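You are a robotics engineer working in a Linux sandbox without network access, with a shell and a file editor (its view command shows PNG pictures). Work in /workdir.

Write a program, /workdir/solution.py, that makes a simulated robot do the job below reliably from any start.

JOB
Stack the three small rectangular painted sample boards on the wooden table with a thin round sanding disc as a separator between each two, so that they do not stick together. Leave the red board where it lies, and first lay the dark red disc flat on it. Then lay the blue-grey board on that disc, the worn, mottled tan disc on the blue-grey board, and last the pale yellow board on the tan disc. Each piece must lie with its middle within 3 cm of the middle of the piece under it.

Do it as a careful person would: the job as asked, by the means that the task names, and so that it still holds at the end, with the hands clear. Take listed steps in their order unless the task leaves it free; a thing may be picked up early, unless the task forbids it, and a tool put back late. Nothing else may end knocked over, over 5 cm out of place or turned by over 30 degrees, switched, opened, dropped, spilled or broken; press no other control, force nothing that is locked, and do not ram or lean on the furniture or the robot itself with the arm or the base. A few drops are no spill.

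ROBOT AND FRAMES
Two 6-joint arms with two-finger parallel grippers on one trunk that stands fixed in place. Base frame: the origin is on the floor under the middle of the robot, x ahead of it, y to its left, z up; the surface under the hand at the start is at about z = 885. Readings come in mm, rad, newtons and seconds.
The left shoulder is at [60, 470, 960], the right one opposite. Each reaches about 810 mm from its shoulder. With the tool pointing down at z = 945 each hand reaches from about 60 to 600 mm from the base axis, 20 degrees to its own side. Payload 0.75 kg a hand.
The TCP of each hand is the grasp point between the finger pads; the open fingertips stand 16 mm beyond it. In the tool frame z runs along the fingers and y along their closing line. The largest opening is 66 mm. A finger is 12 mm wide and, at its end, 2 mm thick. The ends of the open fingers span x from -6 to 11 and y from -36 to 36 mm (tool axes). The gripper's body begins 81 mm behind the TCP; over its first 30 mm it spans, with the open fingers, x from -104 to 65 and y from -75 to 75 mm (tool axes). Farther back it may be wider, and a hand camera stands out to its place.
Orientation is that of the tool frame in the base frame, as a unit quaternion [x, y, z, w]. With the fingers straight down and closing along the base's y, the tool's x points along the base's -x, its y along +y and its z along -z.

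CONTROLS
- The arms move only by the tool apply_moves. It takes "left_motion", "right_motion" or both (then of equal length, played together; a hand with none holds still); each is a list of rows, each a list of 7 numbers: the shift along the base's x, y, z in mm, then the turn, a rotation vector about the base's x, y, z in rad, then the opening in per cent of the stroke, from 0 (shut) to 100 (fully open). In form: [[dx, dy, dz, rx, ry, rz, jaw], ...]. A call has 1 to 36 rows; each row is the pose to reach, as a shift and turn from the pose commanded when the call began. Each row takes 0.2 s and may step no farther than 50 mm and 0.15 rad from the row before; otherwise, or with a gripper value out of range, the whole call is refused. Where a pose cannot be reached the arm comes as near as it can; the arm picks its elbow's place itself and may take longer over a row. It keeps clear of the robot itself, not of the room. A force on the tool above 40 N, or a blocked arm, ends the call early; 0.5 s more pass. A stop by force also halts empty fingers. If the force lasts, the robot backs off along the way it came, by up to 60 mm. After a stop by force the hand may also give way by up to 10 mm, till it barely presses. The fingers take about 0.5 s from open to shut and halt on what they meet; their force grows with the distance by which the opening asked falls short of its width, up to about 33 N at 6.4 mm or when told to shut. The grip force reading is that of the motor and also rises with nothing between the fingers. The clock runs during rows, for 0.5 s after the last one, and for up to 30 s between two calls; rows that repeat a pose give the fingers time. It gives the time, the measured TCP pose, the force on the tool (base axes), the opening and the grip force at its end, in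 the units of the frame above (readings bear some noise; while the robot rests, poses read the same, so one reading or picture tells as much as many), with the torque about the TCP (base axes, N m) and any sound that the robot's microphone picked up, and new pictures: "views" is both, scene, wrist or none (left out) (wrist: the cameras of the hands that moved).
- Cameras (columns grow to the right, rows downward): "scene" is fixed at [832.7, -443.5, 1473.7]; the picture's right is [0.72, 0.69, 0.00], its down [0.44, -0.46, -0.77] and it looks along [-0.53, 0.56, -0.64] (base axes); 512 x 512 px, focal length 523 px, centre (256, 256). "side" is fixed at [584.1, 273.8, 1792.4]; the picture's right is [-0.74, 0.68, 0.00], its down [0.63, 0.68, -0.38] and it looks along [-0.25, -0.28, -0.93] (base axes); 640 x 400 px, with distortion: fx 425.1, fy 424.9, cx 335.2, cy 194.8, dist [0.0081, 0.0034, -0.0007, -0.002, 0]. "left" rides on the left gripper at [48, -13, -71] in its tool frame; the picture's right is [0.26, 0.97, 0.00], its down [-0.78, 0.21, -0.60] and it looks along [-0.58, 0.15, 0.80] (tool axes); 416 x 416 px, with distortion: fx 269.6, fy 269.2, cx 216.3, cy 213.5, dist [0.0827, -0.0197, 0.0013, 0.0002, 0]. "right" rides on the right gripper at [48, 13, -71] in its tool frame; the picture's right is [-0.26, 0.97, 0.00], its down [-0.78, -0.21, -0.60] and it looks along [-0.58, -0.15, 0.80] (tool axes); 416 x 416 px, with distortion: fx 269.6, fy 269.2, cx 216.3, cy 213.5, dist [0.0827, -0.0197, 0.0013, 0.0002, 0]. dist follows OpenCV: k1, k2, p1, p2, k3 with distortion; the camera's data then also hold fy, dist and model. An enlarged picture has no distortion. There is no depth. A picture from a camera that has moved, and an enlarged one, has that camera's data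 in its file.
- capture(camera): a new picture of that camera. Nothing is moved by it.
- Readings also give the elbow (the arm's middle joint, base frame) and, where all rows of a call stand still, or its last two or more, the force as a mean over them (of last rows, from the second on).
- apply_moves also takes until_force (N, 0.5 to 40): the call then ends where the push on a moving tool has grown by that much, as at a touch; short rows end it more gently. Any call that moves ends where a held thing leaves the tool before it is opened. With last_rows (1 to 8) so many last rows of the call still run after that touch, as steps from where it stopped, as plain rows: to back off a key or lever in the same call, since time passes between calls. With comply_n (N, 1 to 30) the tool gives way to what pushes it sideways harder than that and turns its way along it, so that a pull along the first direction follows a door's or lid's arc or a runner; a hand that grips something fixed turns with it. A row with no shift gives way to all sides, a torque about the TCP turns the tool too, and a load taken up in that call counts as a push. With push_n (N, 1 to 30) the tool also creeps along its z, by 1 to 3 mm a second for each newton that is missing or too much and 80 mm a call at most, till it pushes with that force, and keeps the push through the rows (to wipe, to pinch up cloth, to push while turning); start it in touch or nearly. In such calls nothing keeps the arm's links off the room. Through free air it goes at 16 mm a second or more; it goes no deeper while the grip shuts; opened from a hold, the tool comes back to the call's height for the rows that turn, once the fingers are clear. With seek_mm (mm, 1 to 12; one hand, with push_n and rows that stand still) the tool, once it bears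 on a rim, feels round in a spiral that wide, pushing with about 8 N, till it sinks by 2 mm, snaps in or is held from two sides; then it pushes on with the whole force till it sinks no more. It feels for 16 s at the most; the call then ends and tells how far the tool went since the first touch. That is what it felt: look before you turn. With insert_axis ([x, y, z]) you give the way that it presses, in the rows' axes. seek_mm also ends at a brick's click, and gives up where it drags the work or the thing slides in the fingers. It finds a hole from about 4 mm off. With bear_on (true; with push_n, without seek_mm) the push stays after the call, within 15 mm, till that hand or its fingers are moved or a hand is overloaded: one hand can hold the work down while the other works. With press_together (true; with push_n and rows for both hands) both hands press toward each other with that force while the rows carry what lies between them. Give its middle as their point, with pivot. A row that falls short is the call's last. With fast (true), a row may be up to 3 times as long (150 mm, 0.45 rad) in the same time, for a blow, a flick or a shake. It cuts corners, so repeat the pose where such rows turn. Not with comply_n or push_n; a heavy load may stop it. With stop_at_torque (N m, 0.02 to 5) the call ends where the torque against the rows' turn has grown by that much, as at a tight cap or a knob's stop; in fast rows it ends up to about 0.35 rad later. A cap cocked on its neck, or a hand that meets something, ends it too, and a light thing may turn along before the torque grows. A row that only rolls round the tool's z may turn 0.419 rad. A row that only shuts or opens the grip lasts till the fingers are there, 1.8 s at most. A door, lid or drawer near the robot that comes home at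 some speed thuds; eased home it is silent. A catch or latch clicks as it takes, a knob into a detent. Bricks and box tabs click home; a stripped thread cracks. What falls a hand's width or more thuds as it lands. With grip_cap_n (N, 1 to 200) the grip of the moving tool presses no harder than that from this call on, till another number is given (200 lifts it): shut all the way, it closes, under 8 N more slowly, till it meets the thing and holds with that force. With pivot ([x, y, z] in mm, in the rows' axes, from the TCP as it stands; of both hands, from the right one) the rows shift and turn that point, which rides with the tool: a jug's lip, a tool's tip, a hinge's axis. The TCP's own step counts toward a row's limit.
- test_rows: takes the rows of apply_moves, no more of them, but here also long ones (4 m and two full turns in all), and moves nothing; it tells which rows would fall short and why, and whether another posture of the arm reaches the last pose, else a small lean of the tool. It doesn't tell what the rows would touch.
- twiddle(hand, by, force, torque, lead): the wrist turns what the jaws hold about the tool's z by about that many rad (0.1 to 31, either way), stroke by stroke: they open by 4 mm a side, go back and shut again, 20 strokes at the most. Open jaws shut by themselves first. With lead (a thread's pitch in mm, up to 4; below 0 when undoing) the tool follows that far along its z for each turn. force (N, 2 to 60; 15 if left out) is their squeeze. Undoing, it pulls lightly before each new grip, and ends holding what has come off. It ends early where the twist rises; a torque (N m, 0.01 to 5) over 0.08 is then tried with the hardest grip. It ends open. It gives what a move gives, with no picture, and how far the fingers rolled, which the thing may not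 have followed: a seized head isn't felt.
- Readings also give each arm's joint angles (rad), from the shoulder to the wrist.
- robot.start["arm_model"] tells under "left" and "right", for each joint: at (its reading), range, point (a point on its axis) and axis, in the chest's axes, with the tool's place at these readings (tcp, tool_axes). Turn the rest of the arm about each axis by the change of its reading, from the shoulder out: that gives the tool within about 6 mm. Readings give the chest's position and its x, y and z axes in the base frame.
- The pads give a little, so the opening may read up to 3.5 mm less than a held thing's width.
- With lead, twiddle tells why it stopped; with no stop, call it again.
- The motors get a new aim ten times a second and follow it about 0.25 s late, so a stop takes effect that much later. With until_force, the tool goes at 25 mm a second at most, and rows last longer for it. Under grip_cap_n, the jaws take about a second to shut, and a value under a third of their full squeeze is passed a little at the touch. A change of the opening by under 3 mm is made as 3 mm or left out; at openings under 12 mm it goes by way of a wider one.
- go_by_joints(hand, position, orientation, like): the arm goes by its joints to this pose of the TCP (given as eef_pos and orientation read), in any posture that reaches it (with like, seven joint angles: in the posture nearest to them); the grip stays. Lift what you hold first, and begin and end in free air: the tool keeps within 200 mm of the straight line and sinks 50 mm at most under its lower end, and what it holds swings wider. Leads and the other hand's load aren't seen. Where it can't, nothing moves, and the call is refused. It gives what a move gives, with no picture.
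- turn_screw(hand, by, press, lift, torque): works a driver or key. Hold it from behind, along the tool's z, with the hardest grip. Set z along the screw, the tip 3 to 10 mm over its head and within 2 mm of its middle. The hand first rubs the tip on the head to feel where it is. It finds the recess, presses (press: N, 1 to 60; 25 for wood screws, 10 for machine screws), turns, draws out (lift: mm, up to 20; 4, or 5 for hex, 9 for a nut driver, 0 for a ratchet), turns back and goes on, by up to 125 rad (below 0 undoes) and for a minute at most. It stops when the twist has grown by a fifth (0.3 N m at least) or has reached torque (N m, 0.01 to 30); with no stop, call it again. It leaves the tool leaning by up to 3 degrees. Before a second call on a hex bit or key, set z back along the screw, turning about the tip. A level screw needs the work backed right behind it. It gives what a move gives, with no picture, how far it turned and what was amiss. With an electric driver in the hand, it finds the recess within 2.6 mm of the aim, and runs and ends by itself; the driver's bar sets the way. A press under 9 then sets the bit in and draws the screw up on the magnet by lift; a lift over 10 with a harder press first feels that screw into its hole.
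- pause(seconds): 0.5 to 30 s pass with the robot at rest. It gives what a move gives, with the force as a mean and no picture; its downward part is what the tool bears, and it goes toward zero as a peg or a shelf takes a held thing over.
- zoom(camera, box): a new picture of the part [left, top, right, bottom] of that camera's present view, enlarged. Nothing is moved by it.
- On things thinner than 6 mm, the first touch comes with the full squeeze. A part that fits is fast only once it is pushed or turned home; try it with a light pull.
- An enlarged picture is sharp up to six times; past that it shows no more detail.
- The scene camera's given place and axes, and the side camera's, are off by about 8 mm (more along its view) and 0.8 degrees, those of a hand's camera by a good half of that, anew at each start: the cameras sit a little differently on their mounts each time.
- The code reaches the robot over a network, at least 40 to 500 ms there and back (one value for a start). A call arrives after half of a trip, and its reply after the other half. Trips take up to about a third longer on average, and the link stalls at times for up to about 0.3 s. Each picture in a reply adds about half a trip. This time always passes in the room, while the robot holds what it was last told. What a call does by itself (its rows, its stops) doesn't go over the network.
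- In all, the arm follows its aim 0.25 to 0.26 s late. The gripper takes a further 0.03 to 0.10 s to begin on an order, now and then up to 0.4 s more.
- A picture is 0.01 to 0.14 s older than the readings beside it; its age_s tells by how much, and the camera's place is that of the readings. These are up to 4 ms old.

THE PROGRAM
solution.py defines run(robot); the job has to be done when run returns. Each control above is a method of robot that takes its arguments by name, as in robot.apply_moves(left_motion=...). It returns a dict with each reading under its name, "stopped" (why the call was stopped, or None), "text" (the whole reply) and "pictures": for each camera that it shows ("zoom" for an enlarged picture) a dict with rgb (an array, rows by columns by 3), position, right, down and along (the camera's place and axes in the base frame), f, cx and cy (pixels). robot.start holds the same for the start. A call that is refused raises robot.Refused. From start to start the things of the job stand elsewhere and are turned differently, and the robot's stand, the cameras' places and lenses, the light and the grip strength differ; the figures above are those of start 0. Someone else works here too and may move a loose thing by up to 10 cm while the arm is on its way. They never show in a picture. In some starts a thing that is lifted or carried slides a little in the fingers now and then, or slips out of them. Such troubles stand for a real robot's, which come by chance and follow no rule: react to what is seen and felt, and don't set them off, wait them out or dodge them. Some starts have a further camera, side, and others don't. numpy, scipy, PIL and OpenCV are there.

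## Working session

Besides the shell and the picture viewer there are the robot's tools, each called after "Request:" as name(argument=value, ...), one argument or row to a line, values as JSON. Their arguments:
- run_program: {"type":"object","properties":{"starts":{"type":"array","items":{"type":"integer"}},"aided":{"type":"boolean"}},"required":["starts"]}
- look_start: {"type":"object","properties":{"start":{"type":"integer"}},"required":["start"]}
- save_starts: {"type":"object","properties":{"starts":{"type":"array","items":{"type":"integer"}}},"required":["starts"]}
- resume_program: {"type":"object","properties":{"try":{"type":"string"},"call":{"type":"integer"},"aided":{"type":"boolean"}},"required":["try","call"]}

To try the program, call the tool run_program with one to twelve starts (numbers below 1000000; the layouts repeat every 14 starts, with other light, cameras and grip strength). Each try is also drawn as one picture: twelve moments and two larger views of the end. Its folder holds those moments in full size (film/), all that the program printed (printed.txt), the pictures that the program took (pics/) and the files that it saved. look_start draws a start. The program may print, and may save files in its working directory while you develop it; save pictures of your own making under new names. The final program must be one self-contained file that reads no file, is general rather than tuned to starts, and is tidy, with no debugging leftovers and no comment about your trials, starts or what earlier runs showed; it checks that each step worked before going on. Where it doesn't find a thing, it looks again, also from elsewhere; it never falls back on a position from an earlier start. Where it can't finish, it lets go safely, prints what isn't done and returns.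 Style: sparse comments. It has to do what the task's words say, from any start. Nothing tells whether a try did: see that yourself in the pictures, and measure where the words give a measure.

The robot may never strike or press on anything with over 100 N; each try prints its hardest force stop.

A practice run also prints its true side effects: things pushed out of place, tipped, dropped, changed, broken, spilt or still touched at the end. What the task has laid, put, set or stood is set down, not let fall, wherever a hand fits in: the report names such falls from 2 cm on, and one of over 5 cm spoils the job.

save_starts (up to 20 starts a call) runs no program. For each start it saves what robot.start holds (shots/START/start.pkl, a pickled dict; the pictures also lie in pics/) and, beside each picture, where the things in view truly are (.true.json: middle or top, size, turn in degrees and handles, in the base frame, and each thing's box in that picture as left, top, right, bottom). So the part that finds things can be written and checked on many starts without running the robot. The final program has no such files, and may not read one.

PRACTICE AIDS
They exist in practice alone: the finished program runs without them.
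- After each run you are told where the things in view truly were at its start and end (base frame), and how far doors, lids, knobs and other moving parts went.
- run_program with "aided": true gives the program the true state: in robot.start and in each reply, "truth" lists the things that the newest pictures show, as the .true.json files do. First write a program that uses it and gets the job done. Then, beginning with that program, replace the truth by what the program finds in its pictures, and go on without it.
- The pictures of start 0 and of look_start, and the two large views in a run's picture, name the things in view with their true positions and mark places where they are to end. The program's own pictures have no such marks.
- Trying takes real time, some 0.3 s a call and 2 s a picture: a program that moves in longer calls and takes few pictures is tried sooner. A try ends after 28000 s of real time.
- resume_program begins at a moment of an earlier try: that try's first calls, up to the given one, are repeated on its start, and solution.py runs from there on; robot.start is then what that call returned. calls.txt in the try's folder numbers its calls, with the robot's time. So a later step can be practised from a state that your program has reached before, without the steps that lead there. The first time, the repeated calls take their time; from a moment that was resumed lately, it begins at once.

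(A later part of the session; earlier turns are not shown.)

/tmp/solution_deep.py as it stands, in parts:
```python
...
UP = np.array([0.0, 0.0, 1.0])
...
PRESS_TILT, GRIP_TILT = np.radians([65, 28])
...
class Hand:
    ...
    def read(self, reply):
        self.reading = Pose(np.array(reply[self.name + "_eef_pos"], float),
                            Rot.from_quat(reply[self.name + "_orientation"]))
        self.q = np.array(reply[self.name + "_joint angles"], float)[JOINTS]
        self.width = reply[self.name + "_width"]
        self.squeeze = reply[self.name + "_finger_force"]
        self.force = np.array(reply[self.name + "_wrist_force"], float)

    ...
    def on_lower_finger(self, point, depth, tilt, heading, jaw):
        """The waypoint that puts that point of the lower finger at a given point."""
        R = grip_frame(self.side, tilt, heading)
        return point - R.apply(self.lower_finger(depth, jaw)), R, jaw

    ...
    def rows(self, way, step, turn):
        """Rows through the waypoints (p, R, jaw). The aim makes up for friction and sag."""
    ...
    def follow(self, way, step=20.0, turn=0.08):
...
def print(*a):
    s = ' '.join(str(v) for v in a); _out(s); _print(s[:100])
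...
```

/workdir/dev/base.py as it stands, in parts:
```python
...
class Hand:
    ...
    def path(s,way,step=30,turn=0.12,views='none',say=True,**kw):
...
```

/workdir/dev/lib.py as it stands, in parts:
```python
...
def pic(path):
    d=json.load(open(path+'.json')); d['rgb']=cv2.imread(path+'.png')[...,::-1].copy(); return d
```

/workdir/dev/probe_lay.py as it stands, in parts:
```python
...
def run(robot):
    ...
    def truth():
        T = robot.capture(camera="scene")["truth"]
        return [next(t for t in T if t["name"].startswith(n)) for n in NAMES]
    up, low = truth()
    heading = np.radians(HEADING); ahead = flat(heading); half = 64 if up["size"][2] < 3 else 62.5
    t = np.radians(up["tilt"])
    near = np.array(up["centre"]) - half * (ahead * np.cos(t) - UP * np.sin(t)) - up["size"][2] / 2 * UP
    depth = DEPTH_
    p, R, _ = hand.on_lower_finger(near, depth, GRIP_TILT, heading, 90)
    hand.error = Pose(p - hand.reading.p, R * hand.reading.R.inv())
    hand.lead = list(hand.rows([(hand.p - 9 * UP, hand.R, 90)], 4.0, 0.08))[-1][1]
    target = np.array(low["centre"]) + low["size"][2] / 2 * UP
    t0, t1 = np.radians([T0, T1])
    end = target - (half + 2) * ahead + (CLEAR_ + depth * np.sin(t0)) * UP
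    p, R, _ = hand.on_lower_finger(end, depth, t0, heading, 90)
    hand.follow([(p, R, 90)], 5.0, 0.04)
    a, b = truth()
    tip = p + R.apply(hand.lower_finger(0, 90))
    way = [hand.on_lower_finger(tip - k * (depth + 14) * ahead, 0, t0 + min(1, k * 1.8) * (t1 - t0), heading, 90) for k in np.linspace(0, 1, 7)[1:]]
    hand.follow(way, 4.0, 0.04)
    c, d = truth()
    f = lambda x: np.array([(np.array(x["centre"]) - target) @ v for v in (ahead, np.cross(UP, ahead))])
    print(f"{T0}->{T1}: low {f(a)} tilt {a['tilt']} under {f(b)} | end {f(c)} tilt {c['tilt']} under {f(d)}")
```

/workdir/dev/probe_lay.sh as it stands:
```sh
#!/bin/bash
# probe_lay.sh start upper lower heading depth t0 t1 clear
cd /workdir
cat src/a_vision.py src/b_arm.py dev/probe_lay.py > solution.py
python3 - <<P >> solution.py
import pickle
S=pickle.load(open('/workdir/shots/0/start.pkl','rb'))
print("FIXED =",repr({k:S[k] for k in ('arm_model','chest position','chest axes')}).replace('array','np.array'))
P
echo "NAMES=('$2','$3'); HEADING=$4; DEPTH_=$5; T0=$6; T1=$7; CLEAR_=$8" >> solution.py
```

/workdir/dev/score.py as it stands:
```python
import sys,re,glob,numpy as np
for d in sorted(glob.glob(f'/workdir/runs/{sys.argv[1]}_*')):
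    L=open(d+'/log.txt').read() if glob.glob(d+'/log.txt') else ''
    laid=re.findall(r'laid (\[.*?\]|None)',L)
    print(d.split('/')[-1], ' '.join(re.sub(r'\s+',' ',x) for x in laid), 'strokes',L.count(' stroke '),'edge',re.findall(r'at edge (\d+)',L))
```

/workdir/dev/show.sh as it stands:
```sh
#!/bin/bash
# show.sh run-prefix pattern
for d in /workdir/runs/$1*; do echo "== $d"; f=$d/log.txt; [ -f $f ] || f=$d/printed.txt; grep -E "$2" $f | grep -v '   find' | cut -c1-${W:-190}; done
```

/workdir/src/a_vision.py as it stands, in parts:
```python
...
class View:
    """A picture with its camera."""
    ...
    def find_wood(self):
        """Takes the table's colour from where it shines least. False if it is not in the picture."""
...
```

Request:
run_program(
  starts=[501369,600021,600101,600032,600074,210013,490004,600004,600018,600039,600049,600076],
)

```text
start 501369: the program ran to its end; ended at 484 s after 370 calls; force stops 0; side effects: none; picture: runs/054_start501369/film.png
truly, at the start (base frame, mm): new sanding disc middle [425.0, 206.0, 886.0], turned -76.0 degrees; brick sample board middle [489.0, 42.0, 888.0], turned 62.0 degrees; slate sample board middle [625.0, 167.0, 888.0], turned 90.0 degrees; used sanding disc middle [440.0, -120.0, 886.0], turned 90.0 degrees; straw sample board middle [599.0, -175.0, 888.0], turned 90.0 degrees
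truly, at the end (base frame, mm): new sanding disc middle [501.0, 46.0, 892.0], turned -77.0 degrees; brick sample board middle [489.0, 42.0, 888.0], turned 62.0 degrees; slate sample board middle [501.0, 45.0, 896.0], turned 92.0 degrees; used sanding disc middle [335.0, -164.0, 886.0], turned 90.0 degrees; straw sample board middle [599.0, -175.0, 888.0], turned 90.0 degrees
While at the tan disc: the tan disc did not follow the fingertips.
While at the tan disc: the tan disc did not follow the fingertips.
While at the tan disc: the tan disc did not follow the fingertips.
While at the tan disc: the tan disc did not follow the fingertips.
While at the tan disc: the tan disc did not follow the fingertips.
While at the tan disc: the tan disc did not follow the fingertips.
While at the tan disc: the tan disc did not follow the fingertips.
While at the tan disc: the tan disc did not follow the fingertips.
While at the tan disc: the tan disc did not follow the fingertips.
While at the tan disc: the tan disc did not follow the fingertips.
While at the tan disc: the tan disc did not follow the fingertips.
While at the tan disc: the tan disc did not follow the fingertips.
Stopped: the tan disc could not be laid in 12 tries. Not stacked: tan disc, pale yellow board.

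start 600021: the program ran to its end; ended at 267 s after 173 calls; force stops 0; side effects: none; picture: runs/054_start600021/film.png
truly, at the start (base frame, mm): new sanding disc middle [446.0, 183.0, 886.0], turned -27.0 degrees; brick sample board middle [485.0, 34.0, 888.0], turned -104.0 degrees; slate sample board middle [630.0, 149.0, 888.0], turned 90.0 degrees; used sanding disc middle [440.0, -170.0, 886.0], turned 90.0 degrees; straw sample board middle [574.0, -194.0, 888.0], turned 90.0 degrees
truly, at the end (base frame, mm): new sanding disc middle [483.0, 34.0, 892.0], turned -29.0 degrees; brick sample board middle [485.0, 34.0, 888.0], turned -104.0 degrees; slate sample board middle [482.0, 35.0, 896.0], turned 90.0 degrees; used sanding disc middle [482.0, 35.0, 900.0], turned 118.0 degrees; straw sample board middle [486.0, 38.0, 904.0], turned 101.0 degrees
The dark red disc lies 2 mm from the middle of the red board.
The blue-grey board lies 2 mm from the middle of the dark red disc.
The tan disc lies 1 mm from the middle of the blue-grey board.
The pale yellow board lies 4 mm from the middle of the tan disc.

start 600101: the program ran to its end; ended at 342 s after 201 calls; force stops 0; side effects: none; picture: runs/054_start600101/film.png
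truly, at the start (base frame, mm): new sanding disc middle [459.0, 181.0, 886.0], turned 176.0 degrees; brick sample board middle [488.0, 37.0, 888.0], turned 75.0 degrees; slate sample board middle [619.0, 180.0, 888.0], turned 90.0 degrees; used sanding disc middle [440.0, -120.0, 886.0], turned 90.0 degrees; straw sample board middle [568.0, -150.0, 888.0], turned 90.0 degrees
truly, at the end (base frame, mm): new sanding disc middle [487.0, 35.0, 892.0], turned 176.0 degrees; brick sample board middle [488.0, 37.0, 888.0], turned 75.0 degrees; slate sample board middle [494.0, 33.0, 896.0], turned 91.0 degrees; used sanding disc middle [491.0, 38.0, 900.0], turned 101.0 degrees; straw sample board middle [488.0, 38.0, 904.0], turned 101.0 degrees
The dark red disc lies 2 mm from the middle of the red board.
The blue-grey board lies 8 mm from the middle of the dark red disc.
The tan disc lies 7 mm from the middle of the blue-grey board.
The pale yellow board lies 4 mm from the middle of the tan disc.

start 600032: the program ran to its end; ended at 318 s after 176 calls; force stops 0; side effects: none; picture: runs/054_start600032/film.png
truly, at the start (base frame, mm): new sanding disc middle [445.0, 236.0, 886.0], turned -121.0 degrees; brick sample board middle [484.0, 69.0, 888.0], turned 103.0 degrees; slate sample board middle [603.0, 208.0, 888.0], turned 90.0 degrees; used sanding disc middle [440.0, -120.0, 886.0], turned 90.0 degrees; straw sample board middle [595.0, -184.0, 888.0], turned 90.0 degrees
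truly, at the end (base frame, mm): new sanding disc middle [482.0, 67.0, 892.0], turned -120.0 degrees; brick sample board middle [484.0, 69.0, 888.0], turned 103.0 degrees; slate sample board middle [482.0, 65.0, 896.0], turned 91.0 degrees; used sanding disc middle [483.0, 72.0, 900.0], turned 123.0 degrees; straw sample board middle [485.0, 73.0, 904.0], turned 114.0 degrees
The dark red disc lies 4 mm from the middle of the red board.
The blue-grey board lies 2 mm from the middle of the dark red disc.
The tan disc lies 7 mm from the middle of the blue-grey board.
The pale yellow board lies 2 mm from the middle of the tan disc.

start 600074: the program ran to its end; ended at 338 s after 195 calls; force stops 0; side effects: none; picture: runs/054_start600074/film.png
truly, at the start (base frame, mm): new sanding disc middle [445.0, 236.0, 886.0], turned -121.0 degrees; brick sample board middle [484.0, 69.0, 888.0], turned 103.0 degrees; slate sample board middle [603.0, 208.0, 888.0], turned 90.0 degrees; used sanding disc middle [440.0, -120.0, 886.0], turned 90.0 degrees; straw sample board middle [595.0, -184.0, 888.0], turned 90.0 degrees
truly, at the end (base frame, mm): new sanding disc middle [484.0, 64.0, 892.0], turned -115.0 degrees; brick sample board middle [485.0, 69.0, 888.0], turned 103.0 degrees; slate sample board middle [493.0, 67.0, 896.0], turned 92.0 degrees; used sanding disc middle [490.0, 75.0, 900.0], turned 123.0 degrees; straw sample board middle [491.0, 75.0, 904.0], turned 113.0 degrees
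The dark red disc lies 8 mm from the middle of the red board.
The blue-grey board lies 8 mm from the middle of the dark red disc.
The tan disc lies 9 mm from the middle of the blue-grey board.
The pale yellow board lies 1 mm from the middle of the tan disc.

start 210013: the program ran to its end; ended at 304 s after 196 calls; force stops 0; side effects: none; picture: runs/054_start210013/film.png
truly, at the start (base frame, mm): new sanding disc middle [369.0, 310.0, 886.0], turned 15.0 degrees; brick sample board middle [420.0, 105.0, 888.0], turned -102.0 degrees; slate sample board middle [526.0, 343.0, 888.0], turned 90.0 degrees; used sanding disc middle [390.0, -20.0, 886.0], turned 90.0 degrees; straw sample board middle [530.0, -7.0, 888.0], turned 90.0 degrees
truly, at the end (base frame, mm): new sanding disc middle [417.0, 105.0, 892.0], turned 12.0 degrees; brick sample board middle [420.0, 105.0, 888.0], turned -102.0 degrees; slate sample board middle [409.0, 105.0, 896.0], turned 91.0 degrees; used sanding disc middle [412.0, 104.0, 900.0], turned 126.0 degrees; straw sample board middle [415.0, 102.0, 904.0], turned 113.0 degrees
NOTE 30 left hand out of reach, approached as far as the arm can: row 10 (row 10: the arm would meet
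NOTE 73 left hand out of reach, approached as far as the arm can: row 10 (row 10: the arm would meet
The dark red disc lies 4 mm from the middle of the red board.
The blue-grey board lies 7 mm from the middle of the dark red disc.
The tan disc lies 3 mm from the middle of the blue-grey board.
The pale yellow board lies 3 mm from the middle of the tan disc.

start 490004: the program ran to its end; ended at 294 s after 174 calls; force stops 0; side effects: none; picture: runs/054_start490004/film.png
truly, at the start (base frame, mm): new sanding disc middle [390.0, 220.0, 886.0], turned 90.0 degrees; brick sample board middle [413.0, 47.0, 888.0], turned 16.0 degrees; slate sample board middle [535.0, 195.0, 888.0], turned 90.0 degrees; used sanding disc middle [390.0, -120.0, 886.0], turned 90.0 degrees; straw sample board middle [562.0, -178.0, 888.0], turned 90.0 degrees
truly, at the end (base frame, mm): new sanding disc middle [417.0, 48.0, 892.0], turned 93.0 degrees; brick sample board middle [413.0, 47.0, 888.0], turned 16.0 degrees; slate sample board middle [417.0, 49.0, 896.0], turned 89.0 degrees; used sanding disc middle [416.0, 48.0, 900.0], turned 101.0 degrees; straw sample board middle [418.0, 46.0, 904.0], turned 101.0 degrees
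The dark red disc lies 5 mm from the middle of the red board.
The blue-grey board lies 1 mm from the middle of the dark red disc.
The tan disc lies 1 mm from the middle of the blue-grey board.
The pale yellow board lies 2 mm from the middle of the tan disc.

start 600004: the program ran to its end; ended at 292 s after 180 calls; force stops 0; side effects: none; picture: runs/054_start600004/film.png
truly, at the start (base frame, mm): new sanding disc middle [445.0, 236.0, 886.0], turned -121.0 degrees; brick sample board middle [484.0, 69.0, 888.0], turned 103.0 degrees; slate sample board middle [603.0, 208.0, 888.0], turned 90.0 degrees; used sanding disc middle [440.0, -120.0, 886.0], turned 90.0 degrees; straw sample board middle [595.0, -184.0, 888.0], turned 90.0 degrees
truly, at the end (base frame, mm): new sanding disc middle [481.0, 68.0, 892.0], turned -118.0 degrees; brick sample board middle [484.0, 69.0, 888.0], turned 103.0 degrees; slate sample board middle [481.0, 69.0, 896.0], turned 92.0 degrees; used sanding disc middle [476.0, 69.0, 900.0], turned 123.0 degrees; straw sample board middle [482.0, 70.0, 904.0], turned 115.0 degrees
The dark red disc lies 3 mm from the middle of the red board.
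The blue-grey board lies 1 mm from the middle of the dark red disc.
The tan disc lies 4 mm from the middle of the blue-grey board.
The pale yellow board lies 6 mm from the middle of the tan disc.

start 600018: the program ran to its end; ended at 307 s after 177 calls; force stops 0; side effects: none; picture: runs/054_start600018/film.png
truly, at the start (base frame, mm): new sanding disc middle [445.0, 236.0, 886.0], turned -121.0 degrees; brick sample board middle [484.0, 69.0, 888.0], turned 103.0 degrees; slate sample board middle [603.0, 208.0, 888.0], turned 90.0 degrees; used sanding disc middle [440.0, -120.0, 886.0], turned 90.0 degrees; straw sample board middle [595.0, -184.0, 888.0], turned 90.0 degrees
truly, at the end (base frame, mm): new sanding disc middle [481.0, 68.0, 892.0], turned -119.0 degrees; brick sample board middle [484.0, 69.0, 888.0], turned 103.0 degrees; slate sample board middle [499.0, 66.0, 896.0], turned 87.0 degrees; used sanding disc middle [491.0, 71.0, 900.0], turned 110.0 degrees; straw sample board middle [492.0, 73.0, 904.0], turned 123.0 degrees
The dark red disc lies 3 mm from the middle of the red board.
The blue-grey board lies 19 mm from the middle of the dark red disc.
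The tan disc lies 9 mm from the middle of the blue-grey board.
The pale yellow board lies 2 mm from the middle of the tan disc.

start 600039: the program ran to its end; ended at 287 s after 192 calls; force stops 0; side effects: none; picture: runs/054_start600039/film.png
truly, at the start (base frame, mm): new sanding disc middle [369.0, 310.0, 886.0], turned 15.0 degrees; brick sample board middle [420.0, 105.0, 888.0], turned -102.0 degrees; slate sample board middle [526.0, 343.0, 888.0], turned 90.0 degrees; used sanding disc middle [390.0, -20.0, 886.0], turned 90.0 degrees; straw sample board middle [530.0, -7.0, 888.0], turned 90.0 degrees
truly, at the end (base frame, mm): new sanding disc middle [422.0, 106.0, 892.0], turned 10.0 degrees; brick sample board middle [420.0, 105.0, 888.0], turned -102.0 degrees; slate sample board middle [422.0, 105.0, 896.0], turned 91.0 degrees; used sanding disc middle [421.0, 105.0, 900.0], turned 126.0 degrees; straw sample board middle [420.0, 106.0, 904.0], turned 114.0 degrees
NOTE 29 left hand out of reach, approached as far as the arm can: row 9 (row 9: the arm would meet t
The dark red disc lies 2 mm from the middle of the red board.
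The blue-grey board lies 1 mm from the middle of the dark red disc.
The tan disc lies 1 mm from the middle of the blue-grey board.
The pale yellow board lies 3 mm from the middle of the tan disc.

start 600049: the program ran to its end; ended at 313 s after 173 calls; force stops 0; side effects: none; picture: runs/054_start600049/film.png
truly, at the start (base frame, mm): new sanding disc middle [446.0, 183.0, 886.0], turned -27.0 degrees; brick sample board middle [485.0, 34.0, 888.0], turned -104.0 degrees; slate sample board middle [630.0, 149.0, 888.0], turned 90.0 degrees; used sanding disc middle [440.0, -170.0, 886.0], turned 90.0 degrees; straw sample board middle [574.0, -194.0, 888.0], turned 90.0 degrees
truly, at the end (base frame, mm): new sanding disc middle [482.0, 34.0, 892.0], turned -26.0 degrees; brick sample board middle [485.0, 34.0, 888.0], turned -104.0 degrees; slate sample board middle [493.0, 33.0, 896.0], turned 90.0 degrees; used sanding disc middle [491.0, 35.0, 900.0], turned 116.0 degrees; straw sample board middle [484.0, 34.0, 904.0], turned 102.0 degrees
The dark red disc lies 4 mm from the middle of the red board.
The blue-grey board lies 11 mm from the middle of the dark red disc.
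The tan disc lies 2 mm from the middle of the blue-grey board.
The pale yellow board lies 7 mm from the middle of the tan disc.

start 600076: the program ran to its end; ended at 269 s after 176 calls; force stops 0; side effects: none; picture: runs/054_start600076/film.png
truly, at the start (base frame, mm): new sanding disc middle [412.0, 225.0, 886.0], turned 83.0 degrees; brick sample board middle [447.0, 43.0, 888.0], turned -10.0 degrees; slate sample board middle [574.0, 234.0, 888.0], turned 90.0 degrees; used sanding disc middle [390.0, -120.0, 886.0], turned 90.0 degrees; straw sample board middle [543.0, -92.0, 888.0], turned 90.0 degrees
truly, at the end (base frame, mm): new sanding disc middle [446.0, 42.0, 892.0], turned 81.0 degrees; brick sample board middle [447.0, 43.0, 888.0], turned -10.0 degrees; slate sample board middle [448.0, 37.0, 896.0], turned 91.0 degrees; used sanding disc middle [450.0, 36.0, 900.0], turned 107.0 degrees; straw sample board middle [450.0, 39.0, 904.0], turned 100.0 degrees
The dark red disc lies 2 mm from the middle of the red board.
The blue-grey board lies 5 mm from the middle of the dark red disc.
The tan disc lies 3 mm from the middle of the blue-grey board.
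The pale yellow board lies 2 mm from the middle of the tan disc.
```

```bash
cd /workdir && grep -n -E 'review' runs/054_start501369/log.txt | head -3 | cut -c1-60; awk '/laid/{n++} n>=2' runs/054_start501369/log.txt | grep -v -E '\] press' | sed -n 1,62p | cut -c1-200; echo; W=170 dev/show.sh 054_start600018 'held|down|opened|lower|low |back|laid|target|wrist'; W=170 dev/show.sh 054_start501369 'held|down|opened|lower|low |back|laid|target' | head -20
```

```text
26:[13 10s] review new=[423.1 209.5 886. ] slate=[625.3 170.
64:[52 83s] review new=[489.5  46.9 892. ] slate=[625.3 170.
87:[74 119s] review new=[489.6  46.8 892. ] slate=[341.3 183
[110 177s] laid [ 0.3 -1.   6. ] slate=[498.  47. 896.]
[110 177s] review new=[497.7  48.1 892. ] slate=[498.  47. 896.] used=[ 434.5 -120.9  886. ] straw=[ 594.5 -175.   888. ] brick=[485.7  44.2 888. ]
[110 177s] stroke [14.  0.  0.] ([ 317.1 -165.   887. ])
[112 183s]    find tan disc 0.59 0.92 0.00
[113 183s]    find tan disc 0.61 0.68 0.84
[113 183s]    wrist look used=[ 433.7 -118.8  886. ]
[113 183s] hover [-0.7 -1.2 52.6] used=[ 433.7 -118.8  886. ]
[122 196s] drag [ 395.7 -137.3  899.6] strain [ -6.   -1.5 -12.4] [11.8 13.   5.4]
[123 198s] drag [ 347.7 -158.5  899.1] strain [ -6.7  -2.3 -12.2] [10.1 11.9  8.4]
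[124 198s]    find tan disc 0.43 0.70 0.00
[125 198s] dragged [ 348.5 -160.5  887. ] used=None
While at the tan disc: the tan disc did not follow the fingertips.
[127 202s]    find tan disc 0.56 0.92 0.00
[128 202s]    find tan disc 0.50 0.95 0.00
[129 202s]    find tan disc 0.96 0.86 1.00
[129 202s]    find pale yellow board 0.92 0.86 0.94
[129 202s]    find blue-grey board 0.86 0.89 0.94
[130 202s]    find tan disc 0.52 0.91 0.00
[130 202s] review new=[497.8  48.1 892. ] slate=[498.1  47.1 896. ] used=[ 350.4 -158.5  886. ] straw=[ 594.5 -175.   888. ] brick=[485.8  44.2 888. ]
[130 202s] stroke [71.7 14.  -2. ] ([ 317.1 -165.   887. ])
[132 208s]    find tan disc 0.53 0.92 0.00
[133 208s]    find tan disc 0.82 0.47 0.99
[133 208s]    wrist look used=[ 340.  -162.9  886. ]
[133 208s] hover [-114.   -32.5   99.4] used=[ 340.  -162.9  886. ]
[134 208s] wrist [6.1 3.8 1.9] [-1.5 -2.4  4. ] (0.93 0.35) x [-6.4 -3.3 -1.8]
[136 211s] wrist [6.5 4.1 2.4] [-1.4 -2.1  4.1] (0.92 0.32) x [-0.4 -0.3 -0.5]
[146 225s] drag [ 402.2 -148.1  900.7] strain [ -3.9  -3.7 -12.3] [13.9 13.9  4.1]
[148 225s] dragged [ 339.2 -162.3  887. ] used=None
While at the tan disc: the tan disc did not follow the fingertips.
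[150 230s]    find tan disc 0.59 0.99 0.00
[151 230s]    find tan disc 0.54 0.99 0.00
[152 230s]    find tan disc 0.96 0.82 1.00
[152 230s]    find pale yellow board 0.92 0.88 0.94
[152 230s]    find blue-grey board 0.86 0.90 0.94
[153 230s]    find tan disc 0.55 0.95 0.00
[153 230s] review new=[497.8  48.1 892. ] slate=[498.1  47.1 896. ] used=[ 337.7 -160.3  886. ] straw=[ 594.5 -175.   888. ] brick=[485.8  44.2 888. ]
[153 230s] stroke [71.2 16.3 -2. ] ([ 317.1 -165.   887. ])
[155 236s]    find tan disc 0.55 0.98 0.00
[156 236s]    find tan disc 0.83 0.46 1.00
[156 236s]    wrist look used=[ 326.4 -164.8  886. ]
[156 236s] hover [-115.6  -35.7   97.8] used=[ 326.4 -164.8  886. ]
[157 236s] wrist [7.1 3.8 3.1] [-1.7 -2.4  4. ] (0.93 0.48) x [-7.4 -3.2 -2.9]
[159 238s] wrist [6.7 4.  2.4] [-1.6 -2.3  4.5] (0.93 0.39) x [ 0.4 -0.3  0.6]
[168 250s] drag [ 401.2 -139.4  901.1] strain [ -0.5  -6.9 -12.6] [ 7.6 15.9  6.4]
[170 250s] dragged [ 337.2 -161.   887. ] used=None
While at the tan disc: the tan disc did not follow the fingertips.
[172 255s]    find tan disc 0.59 0.99 0.00
[173 255s]    find tan disc 0.54 0.99 0.00
[174 255s]    find tan disc 0.96 0.81 1.00
[174 255s]    find pale yellow board 0.92 0.86 0.94
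[174 255s]    find blue-grey board 0.86 0.90 0.94
[175 255s]    find tan disc 0.55 0.92 0.00
[175 255s] review new=[497.9  48.1 892. ] slate=[498.1  47.  896. ] used=[ 337.7 -160.3  886. ] straw=[ 594.5 -175.   888. ] brick=[485.8  44.2 888. ]
[175 255s] stroke [71.2 16.2 -2. ] ([ 317.1 -165.   887. ])
[177 261s]    find tan disc 0.56 0.98 0.00
[178 261s]    find tan disc 0.83 0.44 1.00
[178 261s]    wrist look used=[ 326.5 -165.   886. ]
[178 261s] hover [-116.5  -33.9   98.2] used=[ 326.5 -165.   886. ]
[179 261s] wrist [6.7 4.3 2.5] [-1.8 -2.5  3.9] (0.94 0.48) x [-7.  -3.7 -2.3]
[181 264s] wrist [6.7 3.9 2.7] [-1.6 -2.3  4.5] (0.93 0.43) x [ 0.   0.4 -0.2]
[189 275s] drag [ 401.  -143.4  901.1] strain [ -0.7  -7.1 -12.3] [ 8.7 15.5  6.2]
[191 275s] dragged [ 337.4 -160.9  887. ] used=None

== /workdir/runs/054_start600018
[8 10s] height pale yellow board 19.72 1.00
[30 48s] wrist [ -4.6  13.2 -10.7] [-0.1  3.7  2.4] (1.00 1.00) x [  3.4 -13.3  10.9]
[32 51s] wrist [ -2.5  14.4 -10.1] [-0.3  3.6  2.6] (0.94 1.00) x [-2.2 -1.3 -0.6]
[38 62s] held [ 3.2  4.4 -5.8] [-1.  -0.3  0.9] (0.90) 0.80 30.00 new=[368.7 198.4 930.6] tilt 28
[40 66s] target brick=[486.3  76.1 888. ]
[42 68s] held [ 3.6 -2.8  3.9] [-0.1 -0.2  0.1] (0.85) 0.80 30.10 new=[482.5  73.3 938.8] tilt 28
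[45 73s] down -0.00 [ 0.4  1.4 -0.6]
[46 76s] opened depth 27.43
[46 76s] lower by [17.8  2.5 -8.8]
[47 79s] low [-1.1 -0.6  0.7]
[48 82s] back [-40.2  -0.2   4.2]
[52 88s] laid [-3.2 -1.3  2. ] new=[483.1  74.8 892. ]
[73 125s] wrist [-5.1 15.  -9.8] [-0.2  3.9  2.2] (0.99 1.00) x [  3.9 -15.2  10.1]
[75 128s] wrist [-2.9 15.5 -8.9] [-0.4  3.7  2.4] (0.98 1.00) x [-2.2 -0.5 -1. ]
[81 139s] held [-2.7  5.7 -6.2] [-0.9 -0.1  1.1] (0.92) 5.00 29.80 slate=[371.  197.  930.8] tilt 28
[83 142s] target new=[482.3  75.4 892. ]
[85 145s] held [ 3.8 -3.1  3.4] [-0.8 -0.7 -0.9] (0.92) 5.00 30.40 slate=[479.4  73.5 943. ] tilt 28
[87 149s] down -0.00 [ 0.3 -0.2 -1.4]
[88 152s] opened depth 28.78
[88 152s] lower by [16.3  6.3 -5.7]
[89 154s] low [0.6 0.4 1.9]
[90 158s] back [-40.7  -0.7   5.1]
[94 163s] laid [18.5 -1.6  6. ] slate=[501.2  73.2 896. ]
[110 190s] wrist [  7.3 -12.8  -5.5] [-0.8  1.9 -5.1] (0.99 1.00) x [-8.6 12.   5.4]
[112 192s] wrist [  9.3 -13.2  -4.6] [-0.1  2.  -5.3] (1.00 1.00) x [-2.   0.3 -0.9]
[118 203s] held [-0.1  2.4 -0.8] [-0.1 -0.3  0.1] (0.93) 0.80 30.00 used=[ 369.4 -159.2  934.3] tilt 28
[120 207s] target slate=[500.2  72.7 896. ]
[122 210s] held [5.6 4.2 1. ] [ 0.6  0.4 -0.7] (0.83) 0.80 29.80 used=[497.4  74.5 942.9] tilt 29
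[127 216s] down 24.00 [-2.8 -1.1 -2.2]
[128 218s] opened depth 32.74
[128 218s] lower by [19.   9.7 -4. ]
[129 221s] low [2.7 1.4 1.7]
[130 225s] back [-41.9 -18.3   4.6]
[134 231s] laid [-7.4  4.9  2. ] used=[492.8  77.6 900. ]
[155 267s] wrist [  7.3 -14.1  -6. ] [-0.3  1.8 -4.5] (0.98 0.97) x [-8.6 13.4  5.9]
[157 269s] wrist [  9.  -13.7  -5.3] [ 0.2  1.5 -4.5] (0.97 0.97) x [-1.7 -0.4 -0.7]
[163 280s] held [ 1.1 -0.8 -1.4] [-0.9  0.7 -0.6] (0.95) 5.00 30.10 straw=[ 377.5 -192.1  934.6] tilt 29
[165 284s] target used=[492.5  77.5 900. ]
[167 287s] held [18.1 12.9 -3.2] [1.2 0.4 0.5] (0.94) 5.00 30.00 straw=[505.1  86.4 939.9] tilt 28
[170 292s] down 36.00 [ 0.6 -0.2 -3. ]
[171 294s] opened depth 8.00
[171 294s] lower by [ 17.2  13.3 -20.5]
[172 296s] low [-1.2 -0.8 -1.9]
[173 298s] back [-16.8 -11.7   6.9]
[177 305s] laid [0.9 2.2 6. ] straw=[493.7  79.6 904. ]
The pale yellow board lies 2 mm from the middle of the tan disc.
== /workdir/runs/054_start501369
[8 10s] height pale yellow board 4.31 1.00
[39 60s] held [ 1.7  1.4 -0.3] [ 0.8 -0.7 -0.8] (0.83) 0.80 26.80 new=[365.2 191.2 935. ] tilt 27
[41 63s] target brick=[485.6  44.2 888. ]
[43 66s] held [-2.1 -0.2  3.3] [-0.  -0.9  0. ] (0.85) 0.80 26.70 new=[477.5  45.5 939.5] tilt 27
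[45 69s] down -0.00 [ 0.1  0.1 -0.1]
[46 71s] opened depth 31.35
[46 71s] lower by [18.6  1.  -6.1]
[47 74s] low [-0.7  0.1  2.6]
[48 77s] back [-45.   -0.3  -1.4]
[52 83s] laid [4.  2.7 2. ] new=[489.5  46.9 892. ]
[97 155s] held [ 3.1  1.6 -1.7] [ 0.7 -0.3 -0.2] (0.86) 4.90 26.90 slate=[365.5 181.4 934.3] tilt 28
[99 158s] target new=[489.6  46.9 892. ]
[101 161s] held [-0.7  0.3  4.1] [ 0.5 -1.3  0.9] (0.86) 4.90 27.10 slate=[482.9  47.8 942.2] tilt 27
[103 164s] down -0.00 [-1.1 -0.8 -0.4]
[104 166s] opened depth 29.58
[104 166s] lower by [17.3  3.7 -8.3]
[105 168s] low [1.7 1.6 1.6]
[106 171s] back [-44.3  -2.6  -0.2]
[110 177s] laid [ 0.3 -1.   6. ] slate=[498.  47. 896.]
```

```bash
cd /workdir && sed -n 86,90p runs/054_start600018/calls.txt; ls runs/054_start600018/pics | grep zoom.png | tail -6; S=420 C=3 python3 dev/sheet.py 054_start600018 $(ls runs/054_start600018/pics | grep zoom.png | tail -4 | head -3 | sed 's/.png//'); python3 - <<'E'
import sys,glob; sys.path.insert(0,'/workdir/dev')
from lib import *
exec(open('/workdir/src/a_vision.py').read())
for r in ('054_start501369','054_start600018'):
    for f in sorted(glob.glob(f'/workdir/runs/{r}/pics/*scene.png'))[:7]:
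        v=View(pic(f[:-4])); v.find_wood(); print(f[-14:],v.wood.round(3), np.median(v.tone[20:80,300:500].reshape(-1,3),axis=0).round(3))
E
dev/probe_lay.sh 600018 slate new 0 29 38 38 10
```

```text
86 147.1 s apply_moves
87 148.7 s apply_moves
88 152.4 s apply_moves
89 154.5 s apply_moves
90 157.5 s apply_moves
181_zoom.png
185_zoom.png
195_zoom.png
197_zoom.png
200_zoom.png
211_zoom.png
/000_scene.png [ 0.268 -0.502  4.962] [ 0.259 -0.291  4.358]
/005_scene.png [ 0.263 -0.507  4.974] [ 0.258 -0.291  4.357]
/011_scene.png [ 0.263 -0.508  4.974] [ 0.257 -0.29   4.357]
/014_scene.png [ 0.263 -0.508  4.974] [ 0.258 -0.289  4.358]
/063_scene.png [ 0.26  -0.504  4.979] [ 0.258 -0.29   4.356]
/090_scene.png [ 0.26  -0.502  4.983] [ 0.258 -0.291  4.356]
/132_scene.png [ 0.258 -0.501  4.984] [ 0.258 -0.29   4.356]
/000_scene.png [ 0.328 -0.576  4.881] [ 0.299 -0.315  4.397]
/005_scene.png [ 0.323 -0.576  4.901] [ 0.299 -0.315  4.398]
/012_scene.png [ 0.322 -0.575  4.902] [ 0.299 -0.314  4.397]
/015_scene.png [ 0.322 -0.575  4.9  ] [ 0.299 -0.314  4.395]
/065_scene.png [ 0.318 -0.574  4.908] [ 0.299 -0.314  4.397]
/116_scene.png [ 0.319 -0.574  4.907] [ 0.299 -0.315  4.398]
/162_scene.png [ 0.325 -0.576  4.893] [ 0.299 -0.314  4.398]
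```

View /workdir/view/a.png

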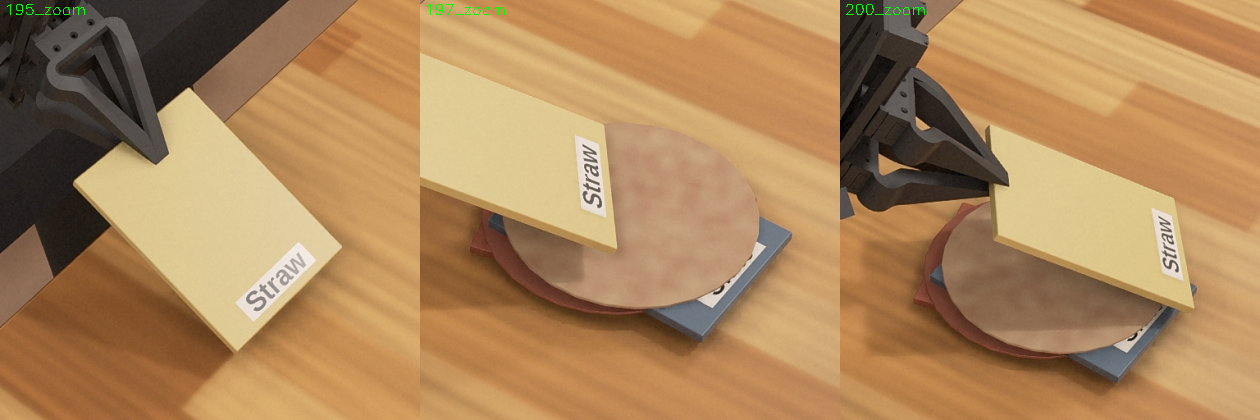

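Request:
resume_program(
  try="054_start600018",
  call=88,
  aided=true,
)

```text
start 600018: the program ran to its end; ended at 160 s after 6 calls; force stops 0; side effects: none; picture: runs/055_start600018/film.png
truly, at the start (base frame, mm): new sanding disc middle [445.0, 236.0, 886.0], turned -121.0 degrees; brick sample board middle [484.0, 69.0, 888.0], turned 103.0 degrees; slate sample board middle [603.0, 208.0, 888.0], turned 90.0 degrees; used sanding disc middle [440.0, -120.0, 886.0], turned 90.0 degrees; straw sample board middle [595.0, -184.0, 888.0], turned 90.0 degrees
truly, at the end (base frame, mm): new sanding disc middle [490.0, 68.0, 892.0], turned -119.0 degrees; brick sample board middle [484.0, 69.0, 888.0], turned 103.0 degrees; slate sample board middle [483.0, 65.0, 896.0], turned 89.0 degrees; used sanding disc middle [440.0, -120.0, 886.0], turned 90.0 degrees; straw sample board middle [595.0, -184.0, 888.0], turned 90.0 degrees
38->38: low [-4. -3.] tilt 15 under [0. 0.] | end [ 2. -3.] tilt 0 under [9. 0.]
```

```bash
cd /workdir; dev/probe_lay.sh 600018 slate new 0 29 32 42 10
```

```text
(no output)
```

Request:
resume_program(
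  try="054_start600018",
  call=88,
  aided=true,
)

```text
start 600018: the program ran to its end; ended at 159 s after 6 calls; force stops 0; side effects: none; picture: runs/056_start600018/film.png
truly, at the start (base frame, mm): new sanding disc middle [445.0, 236.0, 886.0], turned -121.0 degrees; brick sample board middle [484.0, 69.0, 888.0], turned 103.0 degrees; slate sample board middle [603.0, 208.0, 888.0], turned 90.0 degrees; used sanding disc middle [440.0, -120.0, 886.0], turned 90.0 degrees; straw sample board middle [595.0, -184.0, 888.0], turned 90.0 degrees
truly, at the end (base frame, mm): new sanding disc middle [481.0, 68.0, 892.0], turned -119.0 degrees; brick sample board middle [484.0, 69.0, 888.0], turned 103.0 degrees; slate sample board middle [474.0, 65.0, 896.0], turned 89.0 degrees; used sanding disc middle [440.0, -120.0, 886.0], turned 90.0 degrees; straw sample board middle [595.0, -184.0, 888.0], turned 90.0 degrees
32->42: low [-4. -2.] tilt 11 under [0. 0.] | end [-7. -3.] tilt 0 under [0. 0.]
```

```bash
cd /workdir && dev/probe_lay.sh 600018 slate new 0 29 42 42 10
```

```text
(no output)
```

Request:
resume_program(
  try="054_start600018",
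  call=88,
  aided=true,
)

```text
start 600018: the program ran to its end; ended at 160 s after 6 calls; force stops 0; side effects: none; picture: runs/057_start600018/film.png
truly, at the start (base frame, mm): new sanding disc middle [445.0, 236.0, 886.0], turned -121.0 degrees; brick sample board middle [484.0, 69.0, 888.0], turned 103.0 degrees; slate sample board middle [603.0, 208.0, 888.0], turned 90.0 degrees; used sanding disc middle [440.0, -120.0, 886.0], turned 90.0 degrees; straw sample board middle [595.0, -184.0, 888.0], turned 90.0 degrees
truly, at the end (base frame, mm): new sanding disc middle [490.0, 68.0, 892.0], turned -118.0 degrees; brick sample board middle [484.0, 69.0, 888.0], turned 103.0 degrees; slate sample board middle [482.0, 65.0, 896.0], turned 90.0 degrees; used sanding disc middle [440.0, -120.0, 886.0], turned 90.0 degrees; straw sample board middle [595.0, -184.0, 888.0], turned 90.0 degrees
42->42: low [-5. -3.] tilt 16 under [0. 0.] | end [ 1. -3.] tilt 0 under [9. 0.]
```

```bash
cd /workdir && dev/probe_lay.sh 600018 slate new 0 29 32 32 10
```

```text
(no output)
```

Request:
resume_program(
  try="054_start600018",
  call=88,
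  aided=true,
)

```text
start 600018: the program ran to its end; ended at 159 s after 6 calls; force stops 0; side effects: none; picture: runs/058_start600018/film.png
truly, at the start (base frame, mm): new sanding disc middle [445.0, 236.0, 886.0], turned -121.0 degrees; brick sample board middle [484.0, 69.0, 888.0], turned 103.0 degrees; slate sample board middle [603.0, 208.0, 888.0], turned 90.0 degrees; used sanding disc middle [440.0, -120.0, 886.0], turned 90.0 degrees; straw sample board middle [595.0, -184.0, 888.0], turned 90.0 degrees
truly, at the end (base frame, mm): new sanding disc middle [481.0, 68.0, 892.0], turned -119.0 degrees; brick sample board middle [484.0, 69.0, 888.0], turned 103.0 degrees; slate sample board middle [472.0, 65.0, 896.0], turned 89.0 degrees; used sanding disc middle [440.0, -120.0, 886.0], turned 90.0 degrees; straw sample board middle [595.0, -184.0, 888.0], turned 90.0 degrees
32->32: low [-4. -2.] tilt 11 under [0. 0.] | end [-9. -3.] tilt 0 under [0. 0.]
```

```bash
cd /workdir && cat > solution.py <<'E'
def run(robot):
    for t in robot.capture(camera="scene")["truth"]: print(t["name"][:6], t["centre"], t["yaw"], t["tilt"])
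E
```

```text
(no output)
```

Request:
resume_program(
  try="054_start600018",
  call=89,
  aided=true,
)

```text
start 600018: the program ran to its end; ended at 155 s after 1 calls; force stops 0; side effects: chip is still touched; picture: runs/059_start600018/film.png
truly, at the start (base frame, mm): new sanding disc middle [445.0, 236.0, 886.0], turned -121.0 degrees; brick sample board middle [484.0, 69.0, 888.0], turned 103.0 degrees; slate sample board middle [603.0, 208.0, 888.0], turned 90.0 degrees; used sanding disc middle [440.0, -120.0, 886.0], turned 90.0 degrees; straw sample board middle [595.0, -184.0, 888.0], turned 90.0 degrees
truly, at the end (base frame, mm): new sanding disc middle [481.0, 68.0, 892.0], turned -119.0 degrees; brick sample board middle [484.0, 69.0, 888.0], turned 103.0 degrees; slate sample board middle [493.0, 67.0, 908.0], turned 86.0 degrees; used sanding disc middle [440.0, -120.0, 886.0], turned 90.0 degrees; straw sample board middle [595.0, -184.0, 888.0], turned 90.0 degrees
new sa [481.0, 68.0, 892.0] -119.0 0
brick  [484.0, 69.0, 888.0] 103.0 0
slate  [493.0, 67.0, 908.0] 86.0 13
used s [440.0, -120.0, 886.0] 90.0 0
straw  [595.0, -184.0, 888.0] 90.0 0
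```

```bash
cd /workdir && python3 dev/score.py 054; python3 dev/score.py 034; grep -h under runs/054*/log.txt | cut -c1-60
```

```text
054_start210013 [-3.7 0.5 2. ] [-6.9 0. 6. ] [ 1.7 -1.4 2. ] [ 2.2 -1.6 6. ] strokes 5 edge ['16', '13', '20', '17']
054_start490004 [4.4 1.3 2. ] [-0.1 1. 6. ] [-0.7 -0.8 2. ] [ 1.3 -1.9 6. ] strokes 4 edge ['20', '21', '23', '21']
054_start501369 [4. 2.7 2. ] [ 0.3 -1. 6. ] strokes 15 edge ['23', '23']
054_start600004 [-4.7 -0.1 2. ] [0.1 1.1 6. ] [-2.7 1.1 2. ] [5.8 1.1 6. ] strokes 4 edge ['20', '18', '19', '22']
054_start600018 [-3.2 -1.3 2. ] [18.5 -1.6 6. ] [-7.4 4.9 2. ] [0.9 2.2 6. ] strokes 4 edge ['20', '27', '24', '31']
054_start600021 [-1.6 -0.6 2. ] [-1.6 0.7 6. ] [1.7 1.3 2. ] [3.6 2.1 6. ] strokes 4 edge ['21', '23', '21', '23']
054_start600032 [-1.3 -3.3 2. ] [ 0.4 -1.7 6. ] [-4. 5.5 2. ] [2.4 0.4 6. ] strokes 4 edge ['21', '19', '21', '25']
054_start600039 [-1.8 1. 2. ] [-0.6 -1.2 6. ] [-2.3 -0.9 2. ] [-2.4 0.8 6. ] strokes 5 edge ['20', '18', '20', '21']
054_start600049 [-3.5 -0.3 2. ] [10.9 -1.6 6. ] [-1.3 2.8 2. ] [-6.9 -0.8 6. ] strokes 4 edge ['23', '25', '22', '20']
054_start600074 [-3.6 -3.6 2. ] [8.1 2.4 6. ] [-8.6 4.7 2. ] [ 0.7 -0.5 6. ] strokes 5 edge ['21', '32', '23', '24']
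054_start600076 [-0.5 -2.5 2. ] [ 2. -4.6 6. ] [-0.1 -0.9 2. ] [-0.6 2.2 6. ] strokes 4 edge ['22', '19', '24', '24']
054_start600101 [-0.1 -2.5 2. ] [ 7.1 -2.9 6. ] [-3. 4.4 2. ] [-3.6 -1.2 6. ] strokes 5 edge ['22', '20', '22', '26']
034_start500010 [-4.1 -2.6 2. ] [0.4 1.8 6. ] [-1.3 1.4 2. ] [ 0.2 -1.3 6. ] strokes 5 edge ['23', '19', '22', '21']
034_start501369 [4. 1.9 2. ] [ 0.2 -2.1 6. ] strokes 15 edge ['22', '37', '24']
034_start502728 [-2. -2.3 2. ] [-1.1 2.2 6. ] [-0.3 3.4 2. ] [ 3. -2. 6.] strokes 4 edge ['20', '30', '21', '30']
034_start504087 [0.6 1. 2. ] [-2. 1.5 6. ] [-2.3 -1. 2. ] [-0.9 0.8 6. ] strokes 6 edge ['23', '24', '27', '27']
034_start505446 [0. 1.3 2. ] [-1.7 -1.6 6. ] [ 0.4 -0.5 2. ] [ 1.8 -0.5 6. ] strokes 4 edge ['22', '20', '22', '21']
034_start506805 [-5.9 0.8 2. ] [ 0.5 -1.5 6. ] [0.1 3.6 2. ] [ 2.6 -2.9 6. ] strokes 4 edge ['20', '15', '20', '18']
034_start508164 [-5.3 -3. 2. ] [0.6 2.4 6. ] [-4.1 1.3 2. ] [ 0.3 -1.9 6. ] strokes 5 edge ['20', '27', '24', '25']
034_start509523 [-0.2 0.6 2. ] [ 1.1 -1.8 6. ] [-0.9 0.7 2. ] [3.4 3.7 6. ] strokes 4 edge ['21', '20', '23', '23']
034_start510882 [-2.8 -2.6 2. ] [-0.6 1.4 6. ] [ 0.1 -2.3 2. ] [0. 4.8 6. ] strokes 4 edge ['20', '23', '24', '24']
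034_start512241 [-3.4 1.7 2. ] [5. 0.6 6. ] [4.9 1. 2. ] [ 0.7 -2.5 6. ] strokes 4 edge ['23', '20', '21', '22']
034_start513600 [ 1.9 -1.8 2. ] [1.1 1.8 6. ] [-2.9 1.5 2. ] [-3.1 1.5 6. ] strokes 4 edge ['16', '30', '22', '24']
034_start514959 [-3.3 -1.3 2. ] [0.1 0.4 6. ] [ 4.1 -0. 2. ] [-0.2 0.8 6. ] strokes 6 edge ['22', '19', '23', '22']
[97 147s] under 0.55 [ 0.  -0.1  0. ] new=[421.7 104.8 892. 
[196 302s] under 0.42 [1.5 0.5 0. ] used=[418.1 103.6 900. ]
[94 155s] under 0.43 [ 0.2 -0.1  0. ] new=[416.   49.4 892. 
[174 292s] under 0.60 [-0. -0. -0.] used=[414.8  49.5 900. ]
[110 177s] under 0.37 [8.1 1.2 0. ] new=[497.7  48.1 892. ]
[96 153s] under 0.44 [ 1.5 -0.9 -0. ] new=[485.1  70.5 892. 
[180 290s] under 0.55 [-1.2 -0.6 -0. ] used=[481.1  71.8 900
[94 163s] under 0.62 [ 0.4 -0.6 -0. ] new=[482.7  74.7 892. 
[177 305s] under 0.47 [ 0.3 -0.1  0. ] used=[492.8  77.4 900
[93 144s] under 0.37 [-0.1  0.2 -0. ] new=[484.5  33.  892. 
[173 266s] under 0.45 [-1.8 -0.4  0. ] used=[482.9  34.6 900
[96 172s] under 0.47 [-1.2  0.8  0. ] new=[483.7  69.6 892. 
[176 316s] under 0.49 [4.7 1.7 0. ] used=[484.6  75.1 900. ]
[93 136s] under 0.46 [3.8 0.4 0. ] new=[424.1 104.2 892. ]
[192 286s] under 0.49 [2.2 0.2 0. ] used=[423.7 102.4 900. ]
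[94 167s] under 0.60 [-0.5  0.1  0. ] new=[482.2  30.8 892. 
[173 311s] under 0.46 [ 0.3 -0.8  0. ] used=[492.1  31.1 900
[99 171s] under 0.50 [-2.6 -1.8  0. ] new=[486.6  68.3 892. 
[195 336s] under 0.58 [7.  3.8 0. ] used=[493.8  79.6 900. ]
[96 145s] under 0.31 [-0.2  0.6  0. ] new=[446.   43.4 892. 
[176 268s] under 0.35 [ 3.3  0.7 -0. ] used=[450.7  39.1 900
[119 200s] under 0.38 [-0.3  0.6  0. ] new=[486.9  28.2 892.
[201 340s] under 0.44 [ 0.3  2.1 -0. ] used=[490.5  31.7 900
```

```bash
cd /workdir && python3 - <<'E'
s=open('dev/probe_lay.py').read()
s=s.replace("hand.on_lower_finger(near, depth, GRIP_TILT, heading, 90)","hand.on_lower_finger(near, depth, GRIP_TILT if CLEAR_ else np.radians(T0), heading, 90)")
s=s.replace("    hand.follow([(p, R, 90)], 5.0, 0.04)\n","    if CLEAR_: hand.follow([(p, R, 90)], 5.0, 0.04)\n    else:\n        p, R = hand.p, hand.R; hand.lead = list(hand.rows([(hand.p - 10 * UP + 14 * ahead, Rot.from_rotvec(.07 * np.cross(UP, ahead)) * hand.R, 90)], 4.0, 0.08))[-1][1]\n")
open('dev/probe_lay.py','w').write(s)
E
dev/probe_lay.sh 600032 slate new 0 30 32 32 0
```

```text
(no output)
```

Request:
resume_program(
  try="041_start600032",
  call=91,
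  aided=true,
)

```text
start 600032: the program ran to its end; ended at 167 s after 5 calls; force stops 0; side effects: none; picture: runs/060_start600032/film.png
truly, at the start (base frame, mm): new sanding disc middle [445.0, 236.0, 886.0], turned -121.0 degrees; brick sample board middle [484.0, 69.0, 888.0], turned 103.0 degrees; slate sample board middle [603.0, 208.0, 888.0], turned 90.0 degrees; used sanding disc middle [440.0, -120.0, 886.0], turned 90.0 degrees; straw sample board middle [595.0, -184.0, 888.0], turned 90.0 degrees
truly, at the end (base frame, mm): new sanding disc middle [480.0, 67.0, 892.0], turned -121.0 degrees; brick sample board middle [484.0, 69.0, 888.0], turned 103.0 degrees; slate sample board middle [485.0, 68.0, 896.0], turned 91.0 degrees; used sanding disc middle [440.0, -120.0, 886.0], turned 90.0 degrees; straw sample board middle [595.0, -184.0, 888.0], turned 90.0 degrees
32->32: low [2. 3.] tilt 11 under [0. 0.] | end [2. 2.] tilt 0 under [-3.  1.]
```

```bash
cd /workdir && dev/probe_lay.sh 600032 slate new 0 30 32 43 0
```

```text
(no output)
```

Request:
resume_program(
  try="041_start600032",
  call=91,
  aided=true,
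)

```text
start 600032: the program ran to its end; ended at 167 s after 5 calls; force stops 0; side effects: none; picture: runs/061_start600032/film.png
truly, at the start (base frame, mm): new sanding disc middle [445.0, 236.0, 886.0], turned -121.0 degrees; brick sample board middle [484.0, 69.0, 888.0], turned 103.0 degrees; slate sample board middle [603.0, 208.0, 888.0], turned 90.0 degrees; used sanding disc middle [440.0, -120.0, 886.0], turned 90.0 degrees; straw sample board middle [595.0, -184.0, 888.0], turned 90.0 degrees
truly, at the end (base frame, mm): new sanding disc middle [486.0, 65.0, 892.0], turned -118.0 degrees; brick sample board middle [484.0, 69.0, 888.0], turned 103.0 degrees; slate sample board middle [486.0, 68.0, 896.0], turned 91.0 degrees; used sanding disc middle [440.0, -120.0, 886.0], turned 90.0 degrees; straw sample board middle [595.0, -184.0, 888.0], turned 90.0 degrees
32->43: low [2. 3.] tilt 11 under [0. 0.] | end [3. 2.] tilt 0 under [ 3. -1.]
```

```bash
cd /workdir && dev/probe_lay.sh 490004 straw used 0 31 33 43 9
```

```text
(no output)
```

Request:
resume_program(
  try="021_start490004",
  call=159,
  aided=true,
)

```text
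start 490004: the program ran to its end; ended at 275 s after 6 calls; force stops 0; side effects: none; picture: runs/062_start490004/film.png
truly, at the start (base frame, mm): new sanding disc middle [390.0, 220.0, 886.0], turned 90.0 degrees; brick sample board middle [413.0, 47.0, 888.0], turned 16.0 degrees; slate sample board middle [535.0, 195.0, 888.0], turned 90.0 degrees; used sanding disc middle [390.0, -120.0, 886.0], turned 90.0 degrees; straw sample board middle [562.0, -178.0, 888.0], turned 90.0 degrees
truly, at the end (base frame, mm): new sanding disc middle [419.0, 48.0, 892.0], turned 93.0 degrees; brick sample board middle [413.0, 47.0, 888.0], turned 16.0 degrees; slate sample board middle [424.0, 49.0, 896.0], turned 90.0 degrees; used sanding disc middle [426.0, 49.0, 900.0], turned 90.0 degrees; straw sample board middle [428.0, 47.0, 904.0], turned 89.0 degrees
33->43: low [0. 1.] tilt 12 under [0. 0.] | end [ 0. -1.] tilt 0 under [-2.  1.]
```

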